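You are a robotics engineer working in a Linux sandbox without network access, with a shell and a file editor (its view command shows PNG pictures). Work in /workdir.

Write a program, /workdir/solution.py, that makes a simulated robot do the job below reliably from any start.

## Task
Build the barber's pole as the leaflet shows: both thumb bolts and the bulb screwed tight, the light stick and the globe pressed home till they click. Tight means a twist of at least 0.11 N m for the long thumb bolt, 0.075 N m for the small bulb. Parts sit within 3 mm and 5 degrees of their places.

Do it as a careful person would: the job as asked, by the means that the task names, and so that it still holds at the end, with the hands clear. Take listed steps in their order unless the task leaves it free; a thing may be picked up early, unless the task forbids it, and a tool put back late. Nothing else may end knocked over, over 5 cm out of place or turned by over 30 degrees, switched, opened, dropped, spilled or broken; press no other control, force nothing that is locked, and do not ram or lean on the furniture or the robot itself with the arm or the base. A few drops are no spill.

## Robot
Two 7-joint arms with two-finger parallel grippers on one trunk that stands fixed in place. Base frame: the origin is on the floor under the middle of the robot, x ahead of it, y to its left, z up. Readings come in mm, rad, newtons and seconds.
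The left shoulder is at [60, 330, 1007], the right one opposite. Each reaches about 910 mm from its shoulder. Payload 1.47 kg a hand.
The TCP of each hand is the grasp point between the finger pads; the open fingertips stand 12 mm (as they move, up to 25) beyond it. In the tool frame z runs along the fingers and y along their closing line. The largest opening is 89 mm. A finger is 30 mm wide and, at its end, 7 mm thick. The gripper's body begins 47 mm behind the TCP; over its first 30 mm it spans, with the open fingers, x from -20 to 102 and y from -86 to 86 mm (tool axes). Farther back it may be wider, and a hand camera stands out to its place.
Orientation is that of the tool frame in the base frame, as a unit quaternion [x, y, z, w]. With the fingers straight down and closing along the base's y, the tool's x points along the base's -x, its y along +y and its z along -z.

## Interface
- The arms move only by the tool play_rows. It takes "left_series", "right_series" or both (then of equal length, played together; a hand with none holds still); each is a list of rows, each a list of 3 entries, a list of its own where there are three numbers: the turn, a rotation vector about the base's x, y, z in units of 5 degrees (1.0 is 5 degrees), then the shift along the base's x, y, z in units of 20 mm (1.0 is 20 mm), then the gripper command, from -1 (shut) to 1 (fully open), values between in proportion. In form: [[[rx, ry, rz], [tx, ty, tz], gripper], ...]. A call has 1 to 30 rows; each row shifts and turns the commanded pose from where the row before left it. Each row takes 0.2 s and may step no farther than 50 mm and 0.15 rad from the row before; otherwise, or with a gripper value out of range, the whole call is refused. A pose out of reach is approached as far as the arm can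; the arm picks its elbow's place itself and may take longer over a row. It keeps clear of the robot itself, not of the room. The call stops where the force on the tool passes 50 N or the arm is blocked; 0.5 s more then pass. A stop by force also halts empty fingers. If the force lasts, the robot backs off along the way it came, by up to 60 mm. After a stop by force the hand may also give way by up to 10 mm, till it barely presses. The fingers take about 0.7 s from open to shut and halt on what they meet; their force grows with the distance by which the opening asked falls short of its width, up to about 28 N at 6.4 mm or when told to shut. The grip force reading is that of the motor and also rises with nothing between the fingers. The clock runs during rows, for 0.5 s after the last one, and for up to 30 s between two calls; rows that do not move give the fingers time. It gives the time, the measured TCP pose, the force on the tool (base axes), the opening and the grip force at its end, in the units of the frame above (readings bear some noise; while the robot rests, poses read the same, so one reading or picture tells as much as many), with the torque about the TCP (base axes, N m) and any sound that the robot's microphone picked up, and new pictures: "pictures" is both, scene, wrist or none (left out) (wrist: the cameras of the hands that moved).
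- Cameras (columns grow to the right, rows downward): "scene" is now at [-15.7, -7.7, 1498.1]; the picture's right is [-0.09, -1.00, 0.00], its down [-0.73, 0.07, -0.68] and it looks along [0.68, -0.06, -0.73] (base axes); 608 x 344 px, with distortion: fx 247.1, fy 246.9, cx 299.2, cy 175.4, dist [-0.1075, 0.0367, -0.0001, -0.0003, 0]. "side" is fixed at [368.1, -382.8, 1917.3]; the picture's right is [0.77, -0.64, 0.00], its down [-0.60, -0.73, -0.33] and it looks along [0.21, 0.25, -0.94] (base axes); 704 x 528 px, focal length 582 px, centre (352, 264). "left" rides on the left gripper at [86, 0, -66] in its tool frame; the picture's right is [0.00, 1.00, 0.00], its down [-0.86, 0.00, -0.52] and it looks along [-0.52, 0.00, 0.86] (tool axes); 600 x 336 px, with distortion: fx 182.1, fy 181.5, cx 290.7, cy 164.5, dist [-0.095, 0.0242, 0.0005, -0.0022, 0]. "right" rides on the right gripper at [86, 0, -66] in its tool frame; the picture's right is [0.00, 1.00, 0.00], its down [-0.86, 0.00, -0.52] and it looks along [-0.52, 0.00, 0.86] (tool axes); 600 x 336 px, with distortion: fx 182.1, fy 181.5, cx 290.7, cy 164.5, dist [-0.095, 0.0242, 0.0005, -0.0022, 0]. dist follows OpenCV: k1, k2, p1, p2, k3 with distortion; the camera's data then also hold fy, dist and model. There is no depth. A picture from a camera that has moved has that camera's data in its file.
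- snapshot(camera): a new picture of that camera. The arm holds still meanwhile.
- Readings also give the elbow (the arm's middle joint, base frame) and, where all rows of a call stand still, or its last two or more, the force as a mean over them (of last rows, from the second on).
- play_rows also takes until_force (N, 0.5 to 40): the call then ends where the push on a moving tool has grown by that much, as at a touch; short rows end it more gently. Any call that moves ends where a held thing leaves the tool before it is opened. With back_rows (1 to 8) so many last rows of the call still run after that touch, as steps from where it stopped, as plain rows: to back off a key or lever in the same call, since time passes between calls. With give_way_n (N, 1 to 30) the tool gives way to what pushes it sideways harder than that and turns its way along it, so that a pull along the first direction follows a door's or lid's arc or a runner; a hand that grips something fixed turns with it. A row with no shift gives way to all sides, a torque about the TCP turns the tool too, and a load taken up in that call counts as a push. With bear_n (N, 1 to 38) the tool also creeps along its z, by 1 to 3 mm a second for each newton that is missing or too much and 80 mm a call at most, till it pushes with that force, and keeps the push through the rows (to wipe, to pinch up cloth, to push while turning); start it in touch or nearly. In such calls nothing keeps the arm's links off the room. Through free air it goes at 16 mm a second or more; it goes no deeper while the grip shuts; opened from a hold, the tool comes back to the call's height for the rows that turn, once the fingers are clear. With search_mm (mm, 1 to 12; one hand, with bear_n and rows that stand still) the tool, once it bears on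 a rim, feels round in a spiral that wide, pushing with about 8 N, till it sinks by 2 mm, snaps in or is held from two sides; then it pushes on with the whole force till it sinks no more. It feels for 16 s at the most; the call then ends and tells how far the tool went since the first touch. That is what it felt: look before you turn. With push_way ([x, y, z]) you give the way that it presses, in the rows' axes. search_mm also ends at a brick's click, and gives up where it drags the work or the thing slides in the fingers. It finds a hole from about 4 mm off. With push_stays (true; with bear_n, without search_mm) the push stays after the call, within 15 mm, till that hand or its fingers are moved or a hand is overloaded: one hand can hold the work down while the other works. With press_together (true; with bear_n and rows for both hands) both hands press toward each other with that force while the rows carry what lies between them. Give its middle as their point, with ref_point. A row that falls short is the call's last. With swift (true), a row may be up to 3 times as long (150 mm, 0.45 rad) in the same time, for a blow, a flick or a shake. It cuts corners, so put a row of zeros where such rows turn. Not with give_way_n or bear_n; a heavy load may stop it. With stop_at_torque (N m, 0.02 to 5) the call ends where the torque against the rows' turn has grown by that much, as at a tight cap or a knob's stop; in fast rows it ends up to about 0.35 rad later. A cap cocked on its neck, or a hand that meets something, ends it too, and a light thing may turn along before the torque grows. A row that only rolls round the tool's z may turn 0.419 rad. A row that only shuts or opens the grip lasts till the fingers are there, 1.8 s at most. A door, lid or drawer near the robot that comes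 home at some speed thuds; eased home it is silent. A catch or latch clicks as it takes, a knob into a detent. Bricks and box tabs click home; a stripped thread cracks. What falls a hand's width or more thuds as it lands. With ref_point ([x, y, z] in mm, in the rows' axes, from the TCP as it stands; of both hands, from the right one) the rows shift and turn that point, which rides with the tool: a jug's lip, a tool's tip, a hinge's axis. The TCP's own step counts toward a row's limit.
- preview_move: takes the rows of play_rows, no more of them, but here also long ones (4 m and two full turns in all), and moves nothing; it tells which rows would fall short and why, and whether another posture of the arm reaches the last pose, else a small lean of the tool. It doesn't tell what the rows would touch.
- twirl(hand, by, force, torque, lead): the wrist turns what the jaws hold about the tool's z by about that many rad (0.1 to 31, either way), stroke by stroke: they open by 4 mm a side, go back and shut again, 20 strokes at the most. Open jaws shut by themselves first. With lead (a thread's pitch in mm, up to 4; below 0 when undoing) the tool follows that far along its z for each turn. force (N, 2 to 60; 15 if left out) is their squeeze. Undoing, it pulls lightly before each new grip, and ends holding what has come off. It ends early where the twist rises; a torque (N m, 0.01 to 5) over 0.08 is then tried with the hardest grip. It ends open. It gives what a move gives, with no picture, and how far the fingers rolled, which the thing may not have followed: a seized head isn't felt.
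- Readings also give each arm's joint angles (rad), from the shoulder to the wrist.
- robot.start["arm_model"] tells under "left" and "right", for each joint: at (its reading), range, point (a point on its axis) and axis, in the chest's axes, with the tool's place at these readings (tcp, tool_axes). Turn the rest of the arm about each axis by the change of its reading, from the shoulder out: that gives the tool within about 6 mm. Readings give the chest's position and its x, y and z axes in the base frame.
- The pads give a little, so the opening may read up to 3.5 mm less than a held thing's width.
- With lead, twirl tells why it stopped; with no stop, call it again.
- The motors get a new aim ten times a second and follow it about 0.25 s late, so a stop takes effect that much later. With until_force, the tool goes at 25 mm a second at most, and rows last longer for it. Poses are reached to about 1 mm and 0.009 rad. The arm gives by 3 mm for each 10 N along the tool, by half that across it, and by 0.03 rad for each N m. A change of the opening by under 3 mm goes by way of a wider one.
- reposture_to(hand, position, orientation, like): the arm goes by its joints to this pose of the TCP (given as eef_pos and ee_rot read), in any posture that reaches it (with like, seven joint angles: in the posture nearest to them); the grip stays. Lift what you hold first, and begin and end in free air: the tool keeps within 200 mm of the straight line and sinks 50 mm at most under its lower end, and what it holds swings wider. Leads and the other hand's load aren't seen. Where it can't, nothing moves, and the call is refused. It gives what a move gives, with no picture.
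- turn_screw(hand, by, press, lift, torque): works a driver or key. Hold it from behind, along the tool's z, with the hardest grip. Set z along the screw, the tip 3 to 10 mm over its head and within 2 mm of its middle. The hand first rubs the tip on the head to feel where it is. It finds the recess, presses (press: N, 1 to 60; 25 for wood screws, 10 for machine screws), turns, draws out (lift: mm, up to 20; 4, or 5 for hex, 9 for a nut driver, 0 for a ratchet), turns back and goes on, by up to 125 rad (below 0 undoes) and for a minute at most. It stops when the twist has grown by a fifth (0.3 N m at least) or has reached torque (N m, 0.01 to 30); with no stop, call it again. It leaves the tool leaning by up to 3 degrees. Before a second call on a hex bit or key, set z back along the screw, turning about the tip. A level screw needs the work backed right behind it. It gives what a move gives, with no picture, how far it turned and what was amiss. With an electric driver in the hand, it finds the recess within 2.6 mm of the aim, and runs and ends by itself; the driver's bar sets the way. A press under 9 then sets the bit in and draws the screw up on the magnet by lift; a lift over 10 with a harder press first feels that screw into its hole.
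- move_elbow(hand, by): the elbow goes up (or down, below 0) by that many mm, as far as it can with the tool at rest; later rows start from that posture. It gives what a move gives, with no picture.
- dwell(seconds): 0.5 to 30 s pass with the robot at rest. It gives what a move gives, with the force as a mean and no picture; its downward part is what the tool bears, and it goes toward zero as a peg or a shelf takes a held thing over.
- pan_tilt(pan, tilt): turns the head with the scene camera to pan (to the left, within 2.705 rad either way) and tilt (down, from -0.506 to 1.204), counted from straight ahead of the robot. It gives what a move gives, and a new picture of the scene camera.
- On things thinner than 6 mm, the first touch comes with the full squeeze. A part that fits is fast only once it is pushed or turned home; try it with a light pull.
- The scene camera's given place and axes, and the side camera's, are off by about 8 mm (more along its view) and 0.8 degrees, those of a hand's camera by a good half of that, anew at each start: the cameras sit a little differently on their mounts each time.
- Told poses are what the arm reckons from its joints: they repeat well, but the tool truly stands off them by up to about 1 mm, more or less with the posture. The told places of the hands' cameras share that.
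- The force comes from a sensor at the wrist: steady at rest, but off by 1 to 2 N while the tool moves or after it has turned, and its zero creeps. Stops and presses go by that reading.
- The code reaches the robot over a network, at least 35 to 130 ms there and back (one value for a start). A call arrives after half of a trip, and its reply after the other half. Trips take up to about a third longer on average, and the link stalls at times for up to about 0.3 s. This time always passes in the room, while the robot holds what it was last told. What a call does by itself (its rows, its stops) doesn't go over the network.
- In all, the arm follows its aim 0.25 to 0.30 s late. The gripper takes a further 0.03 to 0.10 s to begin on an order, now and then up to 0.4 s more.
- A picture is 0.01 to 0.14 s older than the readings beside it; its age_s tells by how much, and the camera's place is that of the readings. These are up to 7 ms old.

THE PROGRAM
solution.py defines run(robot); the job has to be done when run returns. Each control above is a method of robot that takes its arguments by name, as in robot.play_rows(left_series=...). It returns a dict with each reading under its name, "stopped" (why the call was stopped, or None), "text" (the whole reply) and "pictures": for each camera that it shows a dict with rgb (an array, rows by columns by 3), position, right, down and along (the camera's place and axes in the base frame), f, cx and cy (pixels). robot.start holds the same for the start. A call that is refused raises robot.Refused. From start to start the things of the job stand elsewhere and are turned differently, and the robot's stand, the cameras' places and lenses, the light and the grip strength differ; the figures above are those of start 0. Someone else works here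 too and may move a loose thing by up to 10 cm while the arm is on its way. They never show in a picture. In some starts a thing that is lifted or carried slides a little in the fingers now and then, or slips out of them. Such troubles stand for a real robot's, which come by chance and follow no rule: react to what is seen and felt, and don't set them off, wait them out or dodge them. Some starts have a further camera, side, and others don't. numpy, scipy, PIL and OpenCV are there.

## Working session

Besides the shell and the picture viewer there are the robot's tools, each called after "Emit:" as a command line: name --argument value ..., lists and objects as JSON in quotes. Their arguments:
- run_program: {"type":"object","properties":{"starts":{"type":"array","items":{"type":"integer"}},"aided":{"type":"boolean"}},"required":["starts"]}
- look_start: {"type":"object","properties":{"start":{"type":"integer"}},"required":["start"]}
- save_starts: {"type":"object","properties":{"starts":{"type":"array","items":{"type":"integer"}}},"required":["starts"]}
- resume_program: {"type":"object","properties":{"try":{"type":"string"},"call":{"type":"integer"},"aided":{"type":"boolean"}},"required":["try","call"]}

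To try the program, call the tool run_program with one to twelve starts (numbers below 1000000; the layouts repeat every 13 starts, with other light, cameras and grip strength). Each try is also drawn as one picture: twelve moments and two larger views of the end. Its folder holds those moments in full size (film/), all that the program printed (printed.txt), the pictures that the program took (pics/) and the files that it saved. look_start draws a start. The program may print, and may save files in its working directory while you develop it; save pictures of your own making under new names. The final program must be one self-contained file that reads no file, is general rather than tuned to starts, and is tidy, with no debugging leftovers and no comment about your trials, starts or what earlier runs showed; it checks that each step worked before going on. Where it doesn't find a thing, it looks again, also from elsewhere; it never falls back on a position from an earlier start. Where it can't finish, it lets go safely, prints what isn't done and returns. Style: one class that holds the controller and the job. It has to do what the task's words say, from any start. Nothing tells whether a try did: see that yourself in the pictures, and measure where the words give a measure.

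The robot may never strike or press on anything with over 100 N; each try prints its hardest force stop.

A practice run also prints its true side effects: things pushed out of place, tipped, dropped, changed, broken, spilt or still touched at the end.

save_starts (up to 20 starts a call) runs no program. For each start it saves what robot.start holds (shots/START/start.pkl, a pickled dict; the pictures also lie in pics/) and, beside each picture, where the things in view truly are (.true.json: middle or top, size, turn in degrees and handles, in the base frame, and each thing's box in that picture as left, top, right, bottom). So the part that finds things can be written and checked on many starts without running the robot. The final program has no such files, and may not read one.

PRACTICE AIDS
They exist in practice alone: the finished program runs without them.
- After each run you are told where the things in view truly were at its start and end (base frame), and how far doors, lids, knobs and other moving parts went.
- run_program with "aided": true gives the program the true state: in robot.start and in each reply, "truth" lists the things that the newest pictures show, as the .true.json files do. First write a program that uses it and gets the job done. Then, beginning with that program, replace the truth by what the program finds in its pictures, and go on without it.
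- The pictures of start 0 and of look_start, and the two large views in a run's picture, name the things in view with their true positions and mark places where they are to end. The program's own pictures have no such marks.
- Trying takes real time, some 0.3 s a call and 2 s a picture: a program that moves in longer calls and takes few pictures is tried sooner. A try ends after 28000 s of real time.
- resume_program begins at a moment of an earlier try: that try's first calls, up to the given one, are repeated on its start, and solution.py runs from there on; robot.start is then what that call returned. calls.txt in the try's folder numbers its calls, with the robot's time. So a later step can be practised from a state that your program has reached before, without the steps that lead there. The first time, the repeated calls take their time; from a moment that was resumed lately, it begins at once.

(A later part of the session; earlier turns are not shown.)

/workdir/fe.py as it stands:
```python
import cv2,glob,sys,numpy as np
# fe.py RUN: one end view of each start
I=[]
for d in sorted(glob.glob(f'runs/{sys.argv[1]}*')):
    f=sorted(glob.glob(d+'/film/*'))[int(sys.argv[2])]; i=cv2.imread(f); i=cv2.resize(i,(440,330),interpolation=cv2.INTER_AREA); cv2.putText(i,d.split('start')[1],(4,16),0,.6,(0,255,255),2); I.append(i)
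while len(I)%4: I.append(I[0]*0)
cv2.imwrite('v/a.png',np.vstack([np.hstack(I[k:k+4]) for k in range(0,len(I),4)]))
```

Emit:
run_program --starts '[239,240,241,242,243,245,248,251]' --aided false

```text
start 239: the program ran to its end; ended at 1167 s after 642 calls; force stops 0; side effects: none; picture: runs/057_start239/film.png
truly, at the start (base frame, mm): drive ring middle [649.0, -129.0, 750.0], turned -35.0 degrees; striped drum middle [538.0, 166.0, 799.0], turned -66.0 degrees; top bush middle [554.0, 321.0, 748.0], turned -30.0 degrees; clear tube middle [807.0, 436.0, 815.0], turned 110.0 degrees; brass collar middle [632.0, 332.0, 749.0], turned 94.0 degrees; hollow pillar middle [739.0, -300.0, 820.0], turned -80.0 degrees; hollow pillar middle [749.0, -351.0, 820.0], turned -80.0 degrees; pole crown middle [670.0, 188.0, 759.0], turned 147.0 degrees; name plate middle [660.0, -229.0, 766.0], turned -80.0 degrees; light stick middle [686.0, -363.0, 813.0], turned -80.0 degrees; long thumb bolt middle [721.0, -198.0, 835.0], turned -80.0 degrees; long thumb bolt middle [730.0, -249.0, 835.0], turned -80.0 degrees; small bulb middle [559.0, -34.0, 761.0], turned -8.0 degrees; white globe middle [862.0, -90.0, 772.0], turned 129.0 degrees; pole parts stand middle [702.0, -280.0, 774.0], turned -80.0 degrees; pole base middle [700.0, 10.0, 769.0], turned -90.0 degrees
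truly, at the end (base frame, mm): drive ring middle [699.0, 10.0, 793.0], turned -34.0 degrees; striped drum middle [699.0, 10.0, 847.0], turned -76.0 degrees; top bush middle [700.0, 10.0, 908.0], turned -17.0 degrees; clear tube middle [700.0, 9.0, 851.0], turned 69.0 degrees; brass collar middle [699.0, 9.0, 785.0], turned 65.0 degrees; hollow pillar middle [699.0, -35.0, 855.0], turned -40.0 degrees; hollow pillar middle [700.0, 54.0, 855.0], turned -80.0 degrees; pole crown middle [700.0, 9.0, 939.0], turned 89.0 degrees; name plate middle [654.0, 10.0, 793.0], turned -91.0 degrees; light stick middle [700.0, 10.0, 847.0], turned -50.0 degrees; long thumb bolt middle [699.0, -35.0, 865.0], turned -88.0 degrees; long thumb bolt middle [700.0, 55.0, 865.0], turned -89.0 degrees; small bulb middle [700.0, 9.0, 966.0], turned -8.0 degrees; white globe middle [700.0, 9.0, 976.0], turned 138.0 degrees; pop screen middle [660.0, 546.0, 824.0], turned -90.0 degrees; pole parts stand middle [702.0, -280.0, 774.0], turned -80.0 degrees
the bush is not where it was

start 240: the program ran to its end; ended at 1214 s after 722 calls; force stops 0; side effects: none; picture: runs/057_start240/film.png
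truly, at the start (base frame, mm): drive ring middle [774.0, 307.0, 750.0], turned 105.0 degrees; striped drum middle [701.0, 81.0, 799.0], turned 168.0 degrees; top bush middle [575.0, 63.0, 748.0], turned 32.0 degrees; clear tube middle [561.0, 271.0, 815.0], turned 28.0 degrees; brass collar middle [700.0, 178.0, 749.0], turned 108.0 degrees; hollow pillar middle [648.0, -397.0, 820.0], turned -90.0 degrees; hollow pillar middle [647.0, -449.0, 820.0], turned -90.0 degrees; pole crown middle [548.0, -129.0, 759.0], turned 169.0 degrees; name plate middle [582.0, -313.0, 766.0], turned -90.0 degrees; light stick middle [583.0, -449.0, 813.0], turned -90.0 degrees; long thumb bolt middle [648.0, -293.0, 835.0], turned -90.0 degrees; long thumb bolt middle [648.0, -345.0, 835.0], turned -90.0 degrees; small bulb middle [843.0, -141.0, 761.0], turned 27.0 degrees; white globe middle [791.0, -342.0, 772.0], turned 35.0 degrees; pomade tin middle [132.0, -600.0, 1119.0], turned 180.0 degrees; pomade tin lid middle [132.0, -600.0, 1127.0], turned 180.0 degrees
truly, at the end (base frame, mm): drive ring middle [699.0, -91.0, 793.0], turned 55.0 degrees; striped drum middle [699.0, -91.0, 847.0], turned 157.0 degrees; top bush middle [699.0, -91.0, 908.0], turned 11.0 degrees; clear tube middle [700.0, -91.0, 851.0], turned -4.0 degrees; brass collar middle [700.0, -91.0, 785.0], turned 89.0 degrees; hollow pillar middle [699.0, -136.0, 855.0], turned -52.0 degrees; hollow pillar middle [700.0, -46.0, 855.0], turned -77.0 degrees; pole crown middle [699.0, -91.0, 939.0], turned 89.0 degrees; name plate middle [655.0, -90.0, 793.0], turned -91.0 degrees; light stick middle [700.0, -90.0, 847.0], turned -60.0 degrees; long thumb bolt middle [699.0, -135.0, 865.0], turned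 -84.0 degrees; long thumb bolt middle [700.0, -45.0, 865.0], turned -100.0 degrees; small bulb middle [699.0, -91.0, 966.0], turned 17.0 degrees; white globe middle [699.0, -91.0, 976.0], turned 74.0 degrees; pop screen middle [660.0, 446.0, 824.0], turned -90.0 degrees; pole parts stand middle [615.0, -371.0, 774.0], turned -90.0 degrees
the tube slipped from the fingers
the pillar 1 slipped from the fingers

start 241: the program ran to its end; ended at 1344 s after 753 calls; force stops 0; side effects: none; picture: runs/057_start241/film.png
truly, at the start (base frame, mm): drive ring middle [712.0, 343.0, 750.0], turned -139.0 degrees; striped drum middle [550.0, 287.0, 799.0], turned 178.0 degrees; top bush middle [850.0, 250.0, 748.0], turned 152.0 degrees; clear tube middle [590.0, 110.0, 815.0], turned 81.0 degrees; brass collar middle [643.0, 264.0, 749.0], turned 6.0 degrees; hollow pillar middle [713.0, -331.0, 820.0], turned -87.0 degrees; hollow pillar middle [716.0, -383.0, 820.0], turned -87.0 degrees; pole crown middle [750.0, 111.0, 759.0], turned 21.0 degrees; name plate middle [643.0, -250.0, 766.0], turned -87.0 degrees; light stick middle [652.0, -386.0, 813.0], turned -87.0 degrees; long thumb bolt middle [708.0, -227.0, 835.0], turned -87.0 degrees; long thumb bolt middle [710.0, -279.0, 835.0], turned -87.0 degrees; small bulb middle [556.0, -191.0, 761.0], turned 93.0 degrees; white globe middle [873.0, -316.0, 772.0], turned 46.0 degrees; pole parts stand middle [679.0, -306.0, 774.0], turned -87.0 degrees; pole base middle [700.0, -40.0, 769.0], turned -90.0 degrees
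truly, at the end (base frame, mm): drive ring middle [700.0, -40.0, 793.0], turned -157.0 degrees; striped drum middle [700.0, -40.0, 847.0], turned 148.0 degrees; top bush middle [700.0, -40.0, 908.0], turned 133.0 degrees; clear tube middle [700.0, -40.0, 851.0], turned 71.0 degrees; brass collar middle [700.0, -40.0, 785.0], turned -17.0 degrees; hollow pillar middle [699.0, -85.0, 855.0], turned -51.0 degrees; hollow pillar middle [700.0, 5.0, 855.0], turned -78.0 degrees; pole crown middle [700.0, -40.0, 939.0], turned 90.0 degrees; name plate middle [655.0, -40.0, 793.0], turned -91.0 degrees; light stick middle [700.0, -40.0, 847.0], turned -60.0 degrees; long thumb bolt middle [700.0, -85.0, 865.0], turned -102.0 degrees; long thumb bolt middle [700.0, 5.0, 865.0], turned 158.0 degrees; small bulb middle [700.0, -40.0, 966.0], turned 46.0 degrees; white globe middle [700.0, -40.0, 976.0], turned 76.0 degrees; pop screen middle [660.0, 496.0, 824.0], turned -90.0 degrees; pole parts stand middle [679.0, -306.0, 774.0], turned -87.0 degrees
the bolt 1 slipped from the fingers

start 242: the program ran to its end; ended at 1146 s after 677 calls; force stops 0; side effects: none; picture: runs/057_start242/film.png
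truly, at the start (base frame, mm): drive ring middle [579.0, -52.0, 750.0], turned 124.0 degrees; striped drum middle [671.0, 75.0, 799.0], turned -165.0 degrees; top bush middle [632.0, 313.0, 748.0], turned 13.0 degrees; clear tube middle [789.0, 328.0, 815.0], turned 11.0 degrees; brass collar middle [621.0, 223.0, 749.0], turned -20.0 degrees; hollow pillar middle [691.0, -316.0, 820.0], turned -90.0 degrees; hollow pillar middle [690.0, -368.0, 820.0], turned -90.0 degrees; pole crown middle [576.0, 84.0, 759.0], turned -85.0 degrees; name plate middle [625.0, -232.0, 766.0], turned -90.0 degrees; light stick middle [626.0, -368.0, 813.0], turned -90.0 degrees; long thumb bolt middle [691.0, -212.0, 835.0], turned -90.0 degrees; long thumb bolt middle [691.0, -264.0, 835.0], turned -90.0 degrees; small bulb middle [807.0, -365.0, 761.0], turned -154.0 degrees; white globe middle [548.0, -191.0, 772.0], turned 63.0 degrees; pole base middle [700.0, -90.0, 769.0], turned -90.0 degrees; pop screen middle [660.0, 446.0, 824.0], turned -90.0 degrees
truly, at the end (base frame, mm): drive ring middle [700.0, -90.0, 793.0], turned 114.0 degrees; striped drum middle [699.0, -91.0, 847.0], turned -176.0 degrees; top bush middle [700.0, -91.0, 908.0], turned -20.0 degrees; clear tube middle [699.0, -90.0, 851.0], turned -20.0 degrees; brass collar middle [699.0, -90.0, 785.0], turned -43.0 degrees; hollow pillar middle [699.0, -135.0, 855.0], turned -51.0 degrees; hollow pillar middle [700.0, -45.0, 855.0], turned -96.0 degrees; pole crown middle [699.0, -90.0, 939.0], turned -91.0 degrees; name plate middle [655.0, -89.0, 793.0], turned -91.0 degrees; light stick middle [700.0, -90.0, 847.0], turned -85.0 degrees; long thumb bolt middle [699.0, -135.0, 865.0], turned -109.0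 degrees; long thumb bolt middle [700.0, -45.0, 865.0], turned -101.0 degrees; small bulb middle [699.0, -90.0, 966.0], turned -135.0 degrees; white globe middle [699.0, -90.0, 976.0], turned 82.0 degrees; pop screen middle [660.0, 446.0, 824.0], turned -90.0 degrees; square post middle [690.0, 504.0, 819.0], turned -90.0 degrees

start 243: the program ran to its end; ended at 1425 s after 817 calls; force stops 0; side effects: none; picture: runs/057_start243/film.png
truly, at the start (base frame, mm): drive ring middle [593.0, 316.0, 750.0], turned -179.0 degrees; striped drum middle [567.0, 177.0, 799.0], turned 166.0 degrees; top bush middle [578.0, 90.0, 748.0], turned 152.0 degrees; clear tube middle [540.0, 248.0, 815.0], turned -116.0 degrees; brass collar middle [694.0, 442.0, 749.0], turned 21.0 degrees; hollow pillar middle [738.0, -226.0, 820.0], turned -86.0 degrees; hollow pillar middle [741.0, -278.0, 820.0], turned -86.0 degrees; pole crown middle [717.0, 204.0, 759.0], turned -67.0 degrees; name plate middle [666.0, -147.0, 766.0], turned -86.0 degrees; light stick middle [678.0, -283.0, 813.0], turned -86.0 degrees; long thumb bolt middle [730.0, -122.0, 835.0], turned -86.0 degrees; long thumb bolt middle [734.0, -174.0, 835.0], turned -86.0 degrees; small bulb middle [876.0, -269.0, 761.0], turned 171.0 degrees; white globe middle [723.0, -442.0, 772.0], turned -6.0 degrees; pole base middle [700.0, 10.0, 769.0], turned -90.0 degrees; pomade tin middle [132.0, -500.0, 1119.0], turned -180.0 degrees
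truly, at the end (base frame, mm): drive ring middle [701.0, 12.0, 793.0], turned -113.0 degrees; striped drum middle [701.0, 12.0, 847.0], turned -176.0 degrees; top bush middle [701.0, 12.0, 908.0], turned 139.0 degrees; clear tube middle [701.0, 11.0, 851.0], turned -139.0 degrees; brass collar middle [701.0, 11.0, 785.0], turned -31.0 degrees; hollow pillar middle [698.0, -33.0, 855.0], turned -43.0 degrees; hollow pillar middle [703.0, 56.0, 855.0], turned -78.0 degrees; pole crown middle [701.0, 11.0, 939.0], turned -93.0 degrees; name plate middle [655.0, 14.0, 793.0], turned -93.0 degrees; light stick middle [701.0, 12.0, 847.0], turned -62.0 degrees; long thumb bolt middle [699.0, -33.0, 865.0], turned -111.0 degrees; long thumb bolt middle [703.0, 57.0, 865.0], turned -92.0 degrees; small bulb middle [701.0, 11.0, 966.0], turned -165.0 degrees; white globe middle [701.0, 11.0, 976.0], turned 44.0 degrees; pop screen middle [660.0, 546.0, 824.0], turned -90.0 degrees; pole parts stand middle [703.0, -202.0, 774.0], turned -86.0 degrees
the pillar 1 slipped from the fingers
the crown slipped from the fingers
the crown slipped from the fingers

start 245: the program ran to its end; ended at 1102 s after 608 calls; force stops 0; side effects: none; picture: runs/057_start245/film.png
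truly, at the start (base frame, mm): drive ring middle [707.0, 243.0, 750.0], turned -150.0 degrees; striped drum middle [786.0, 238.0, 799.0], turned 126.0 degrees; top bush middle [625.0, 321.0, 748.0], turned -47.0 degrees; clear tube middle [678.0, 455.0, 815.0], turned -68.0 degrees; brass collar middle [540.0, 334.0, 749.0], turned 120.0 degrees; hollow pillar middle [607.0, -293.0, 820.0], turned -111.0 degrees; hollow pillar middle [589.0, -342.0, 820.0], turned -111.0 degrees; pole crown middle [591.0, 161.0, 759.0], turned 119.0 degrees; name plate middle [575.0, -191.0, 766.0], turned -111.0 degrees; light stick middle [529.0, -319.0, 813.0], turned -111.0 degrees; long thumb bolt middle [644.0, -196.0, 835.0], turned -111.0 degrees; long thumb bolt middle [626.0, -245.0, 835.0], turned -111.0 degrees; small bulb middle [853.0, -228.0, 761.0], turned -49.0 degrees; white globe middle [549.0, -60.0, 772.0], turned -154.0 degrees; pomade tin lid middle [132.0, -500.0, 1127.0], turned 180.0 degrees; pomade tin middle [132.0, -500.0, 1119.0], turned 180.0 degrees
truly, at the end (base frame, mm): drive ring middle [700.0, 10.0, 793.0], turned -158.0 degrees; striped drum middle [699.0, 10.0, 847.0], turned 106.0 degrees; top bush middle [700.0, 10.0, 908.0], turned -75.0 degrees; clear tube middle [699.0, 11.0, 851.0], turned -136.0 degrees; brass collar middle [700.0, 11.0, 785.0], turned 113.0 degrees; hollow pillar middle [700.0, -34.0, 855.0], turned -40.0 degrees; hollow pillar middle [699.0, 56.0, 855.0], turned -110.0 degrees; pole crown middle [699.0, 10.0, 939.0], turned 90.0 degrees; name plate middle [655.0, 11.0, 793.0], turned -89.0 degrees; light stick middle [700.0, 10.0, 847.0], turned -80.0 degrees; long thumb bolt middle [700.0, -35.0, 865.0],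 turned -113.0 degrees; long thumb bolt middle [699.0, 55.0, 865.0], turned -94.0 degrees; small bulb middle [699.0, 10.0, 966.0], turned -28.0 degrees; white globe middle [699.0, 10.0, 976.0], turned -143.0 degrees; pole parts stand middle [586.0, -257.0, 774.0], turned -111.0 degrees; pop screen middle [660.0, 546.0, 824.0], turned -90.0 degrees

start 248: the program ran to its end; ended at 1038 s after 572 calls; force stops 0; side effects: none; picture: runs/057_start248/film.png
truly, at the start (base frame, mm): drive ring middle [660.0, 352.0, 750.0], turned 75.0 degrees; striped drum middle [915.0, 311.0, 799.0], turned -173.0 degrees; top bush middle [579.0, 66.0, 748.0], turned 120.0 degrees; clear tube middle [740.0, 280.0, 815.0], turned 66.0 degrees; brass collar middle [557.0, 202.0, 749.0], turned 122.0 degrees; hollow pillar middle [721.0, -392.0, 820.0], turned -106.0 degrees; hollow pillar middle [706.0, -442.0, 820.0], turned -106.0 degrees; pole crown middle [693.0, 168.0, 759.0], turned 161.0 degrees; name plate middle [681.0, -293.0, 766.0], turned -106.0 degrees; light stick middle [645.0, -424.0, 813.0], turned -106.0 degrees; long thumb bolt middle [750.0, -293.0, 835.0], turned -106.0 degrees; long thumb bolt middle [735.0, -342.0, 835.0], turned -106.0 degrees; small bulb middle [620.0, -183.0, 761.0], turned -99.0 degrees; white globe middle [750.0, -179.0, 772.0], turned -9.0 degrees; pole base middle [700.0, -40.0, 769.0], turned -90.0 degrees
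truly, at the end (base frame, mm): drive ring middle [700.0, -40.0, 793.0], turned 25.0 degrees; striped drum middle [700.0, -40.0, 847.0], turned 177.0 degrees; top bush middle [700.0, -40.0, 908.0], turned 119.0 degrees; clear tube middle [700.0, -40.0, 851.0], turned 35.0 degrees; brass collar middle [700.0, -40.0, 785.0], turned 101.0 degrees; hollow pillar middle [699.0, -86.0, 855.0], turned -51.0 degrees; hollow pillar middle [700.0, 5.0, 855.0], turned -100.0 degrees; pole crown middle [700.0, -41.0, 939.0], turned 90.0 degrees; name plate middle [655.0, -39.0, 793.0], turned -91.0 degrees; light stick middle [700.0, -40.0, 847.0], turned -81.0 degrees; long thumb bolt middle [699.0, -85.0, 865.0], turned -94.0 degrees; long thumb bolt middle [700.0, 5.0, 865.0], turned -88.0 degrees; small bulb middle [700.0, -41.0, 966.0], turned -85.0 degrees; white globe middle [700.0, -41.0, 976.0], turned 10.0 degrees; pop screen middle [660.0, 496.0, 824.0], turned -90.0 degrees; pole parts stand middle [696.0, -359.0, 774.0], turned -106.0 degrees

start 251: the program ran to its end; ended at 1202 s after 675 calls; force stops 0; side effects: none; picture: runs/057_start251/film.png
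truly, at the start (base frame, mm): drive ring middle [781.0, -158.0, 750.0], turned -112.0 degrees; striped drum middle [822.0, -266.0, 799.0], turned 97.0 degrees; top bush middle [732.0, -223.0, 748.0], turned 77.0 degrees; clear tube middle [636.0, -227.0, 815.0], turned -133.0 degrees; brass collar middle [728.0, -48.0, 749.0], turned -68.0 degrees; hollow pillar middle [285.0, -576.0, 820.0], turned -131.0 degrees; hollow pillar middle [251.0, -615.0, 820.0], turned -131.0 degrees; pole crown middle [727.0, -370.0, 759.0], turned -12.0 degrees; name plate middle [289.0, -469.0, 766.0], turned -131.0 degrees; light stick middle [202.0, -573.0, 813.0], turned -131.0 degrees; long thumb bolt middle [352.0, -497.0, 835.0], turned -131.0 degrees; long thumb bolt middle [318.0, -536.0, 835.0], turned -131.0 degrees; small bulb middle [402.0, -719.0, 761.0], turned -117.0 degrees; white globe middle [499.0, -309.0, 772.0], turned -90.0 degrees; pole base middle [537.0, -453.0, 769.0], turned -135.0 degrees; pole parts stand middle [277.0, -534.0, 774.0], turned -131.0 degrees
truly, at the end (base frame, mm): drive ring middle [537.0, -452.0, 793.0], turned -104.0 degrees; striped drum middle [537.0, -452.0, 847.0], turned 76.0 degrees; top bush middle [536.0, -452.0, 908.0], turned 117.0 degrees; clear tube middle [537.0, -452.0, 851.0], turned -165.0 degrees; brass collar middle [537.0, -452.0, 785.0], turned -130.0 degrees; hollow pillar middle [504.0, -483.0, 855.0], turned -96.0 degrees; hollow pillar middle [569.0, -421.0, 855.0], turned 114.0 degrees; pole crown middle [537.0, -452.0, 939.0], turned 43.0 degrees; name plate middle [505.0, -421.0, 793.0], turned 44.0 degrees; light stick middle [537.0, -453.0, 847.0], turned -166.0 degrees; long thumb bolt middle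 [504.0, -484.0, 865.0], turned -179.0 degrees; long thumb bolt middle [569.0, -422.0, 865.0], turned -145.0 degrees; small bulb middle [537.0, -452.0, 966.0], turned -87.0 degrees; white globe middle [537.0, -452.0, 976.0], turned -102.0 degrees; pole base middle [537.0, -453.0, 769.0], turned -136.0 degrees
```

```bash
cd /workdir && python fe.py 056 -1 && cp v/a.png v/b.png && python fe.py 057 -1 && python -c "
import cv2,numpy as np
cv2.imwrite('v/a.png',np.vstack([cv2.imread('v/b.png'),cv2.imread('v/a.png')]))"; cmp solution.py runs/057_start251/solution.py && cmp solution.py runs/056_start230/solution.py && echo same file; grep -n "print(\|open(\|pickle\|truth\|^class " solution.py; grep -c slipped runs/05[67]_*/printed.txt | grep -v ":0"; grep -l Stopped runs/05[67]_*/printed.txt
```

```text
same file
324:class PoleBuilder:
1511:                print(trouble)
1607:            print(f'Stopped: {trouble}. Not done:', ', '.join(steps))
runs/056_start233/printed.txt:1
runs/057_start240/printed.txt:2
runs/057_start241/printed.txt:1
runs/057_start243/printed.txt:3
```

View /workdir/v/a.png

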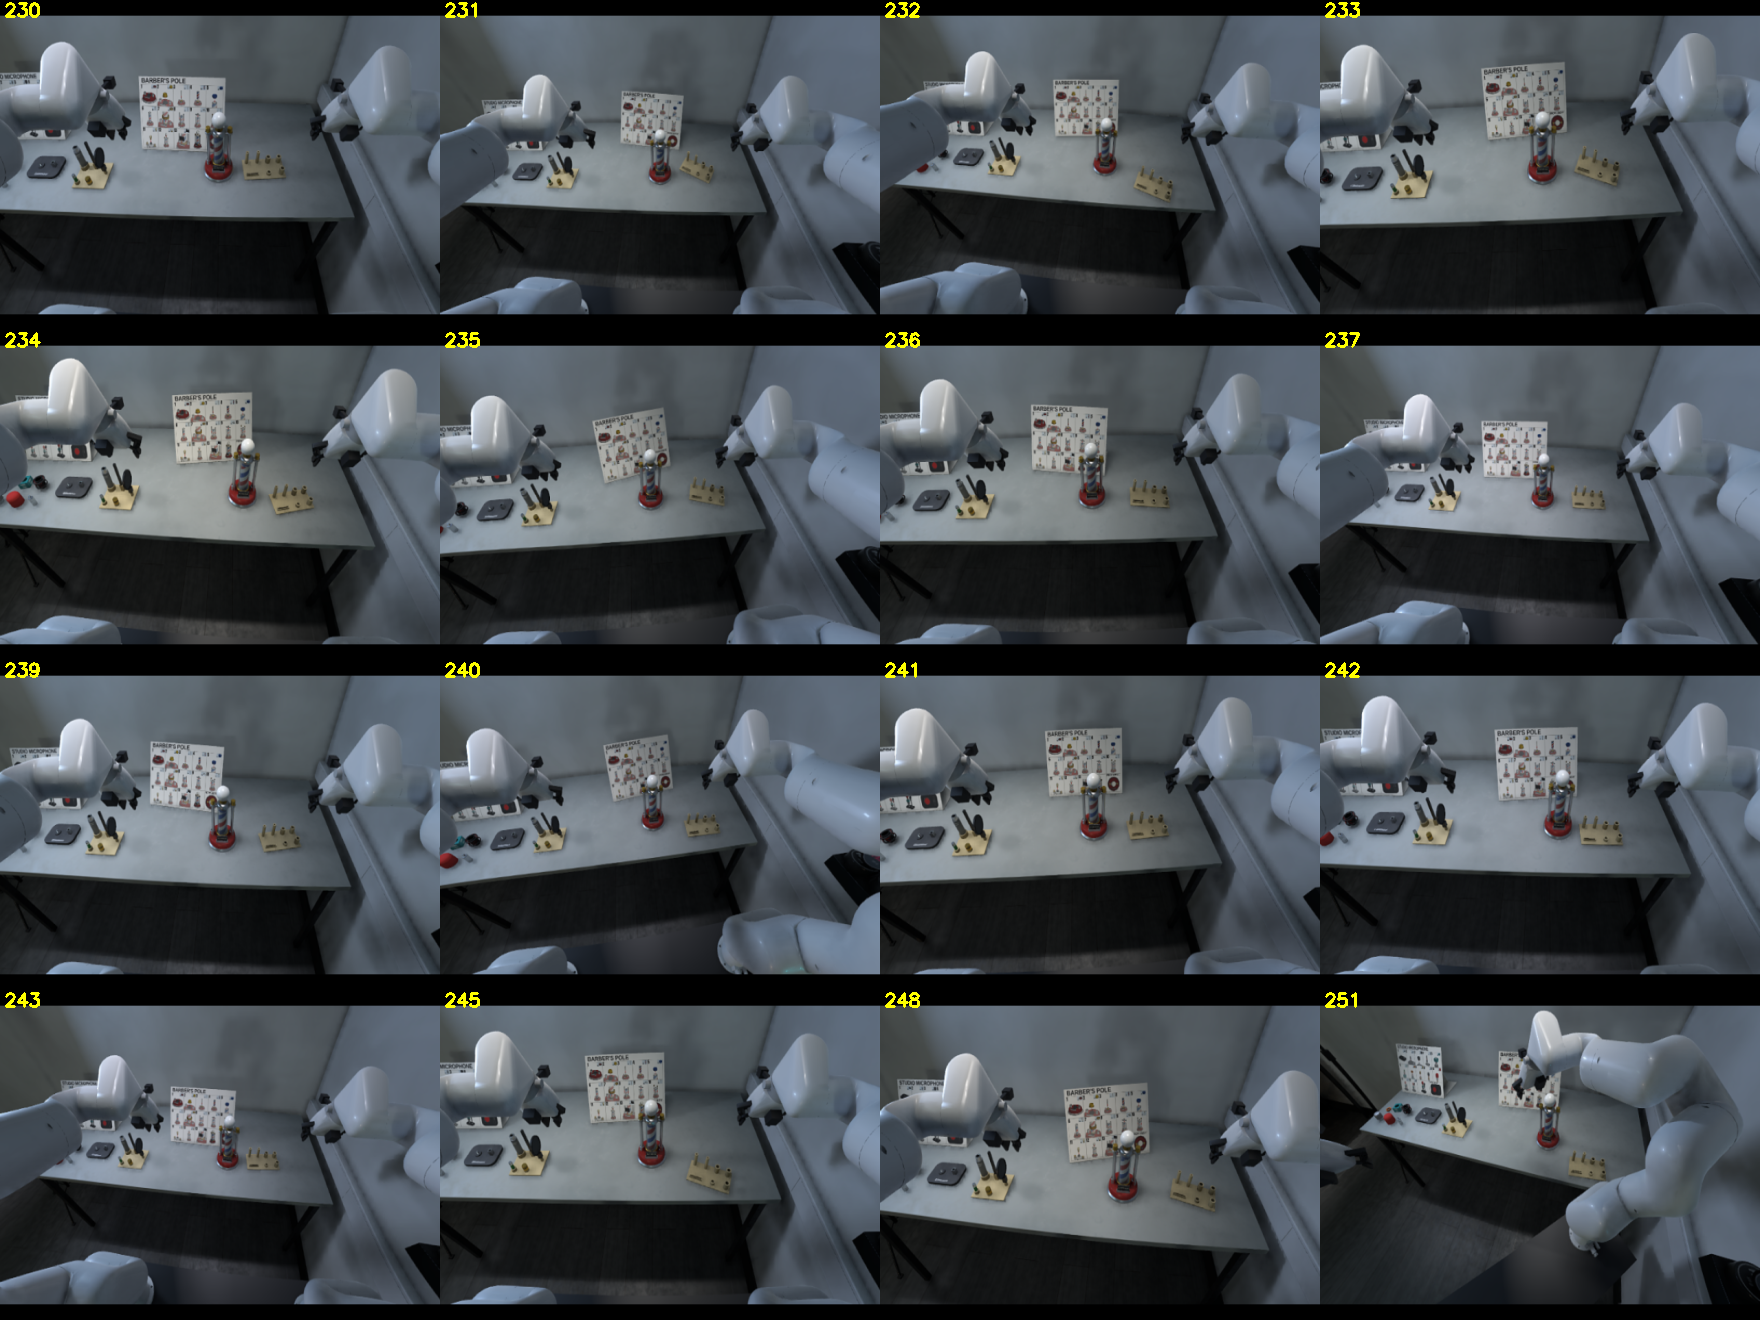

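```bash
cd /workdir && cmp solution.py final_055.py && echo same && python -c "import ast;t=ast.parse(open('solution.py').read());print([type(n).__name__+':'+getattr(n,'name','') for n in t.body if isinstance(n,(ast.ClassDef,ast.FunctionDef))])" && wc -l solution.py && grep -nE "open\(|imwrite|imread|pickle|truth" solution.py | head
```

```text
same
['FunctionDef:turn', 'FunctionDef:tool_axes', 'FunctionDef:heading', 'FunctionDef:wrap', 'FunctionDef:norm', 'FunctionDef:fingertip', 'FunctionDef:shifted', 'FunctionDef:moved', 'FunctionDef:raised', 'FunctionDef:chain', 'FunctionDef:relative', 'FunctionDef:alike', 'FunctionDef:grid', 'FunctionDef:flat_steps', 'FunctionDef:displaced', 'FunctionDef:upright', 'FunctionDef:kind_of', 'FunctionDef:shape_of', 'FunctionDef:height_of', 'FunctionDef:radius_of', 'FunctionDef:sides_of', 'FunctionDef:tilts_of', 'FunctionDef:resting', 'FunctionDef:posts', 'FunctionDef:gripper_balls', 'FunctionDef:solid_edges', 'FunctionDef:outline', 'FunctionDef:grain', 'FunctionDef:doubled', 'FunctionDef:sample', 'ClassDef:PoleBuilder', 'FunctionDef:run']
1617 solution.py
```

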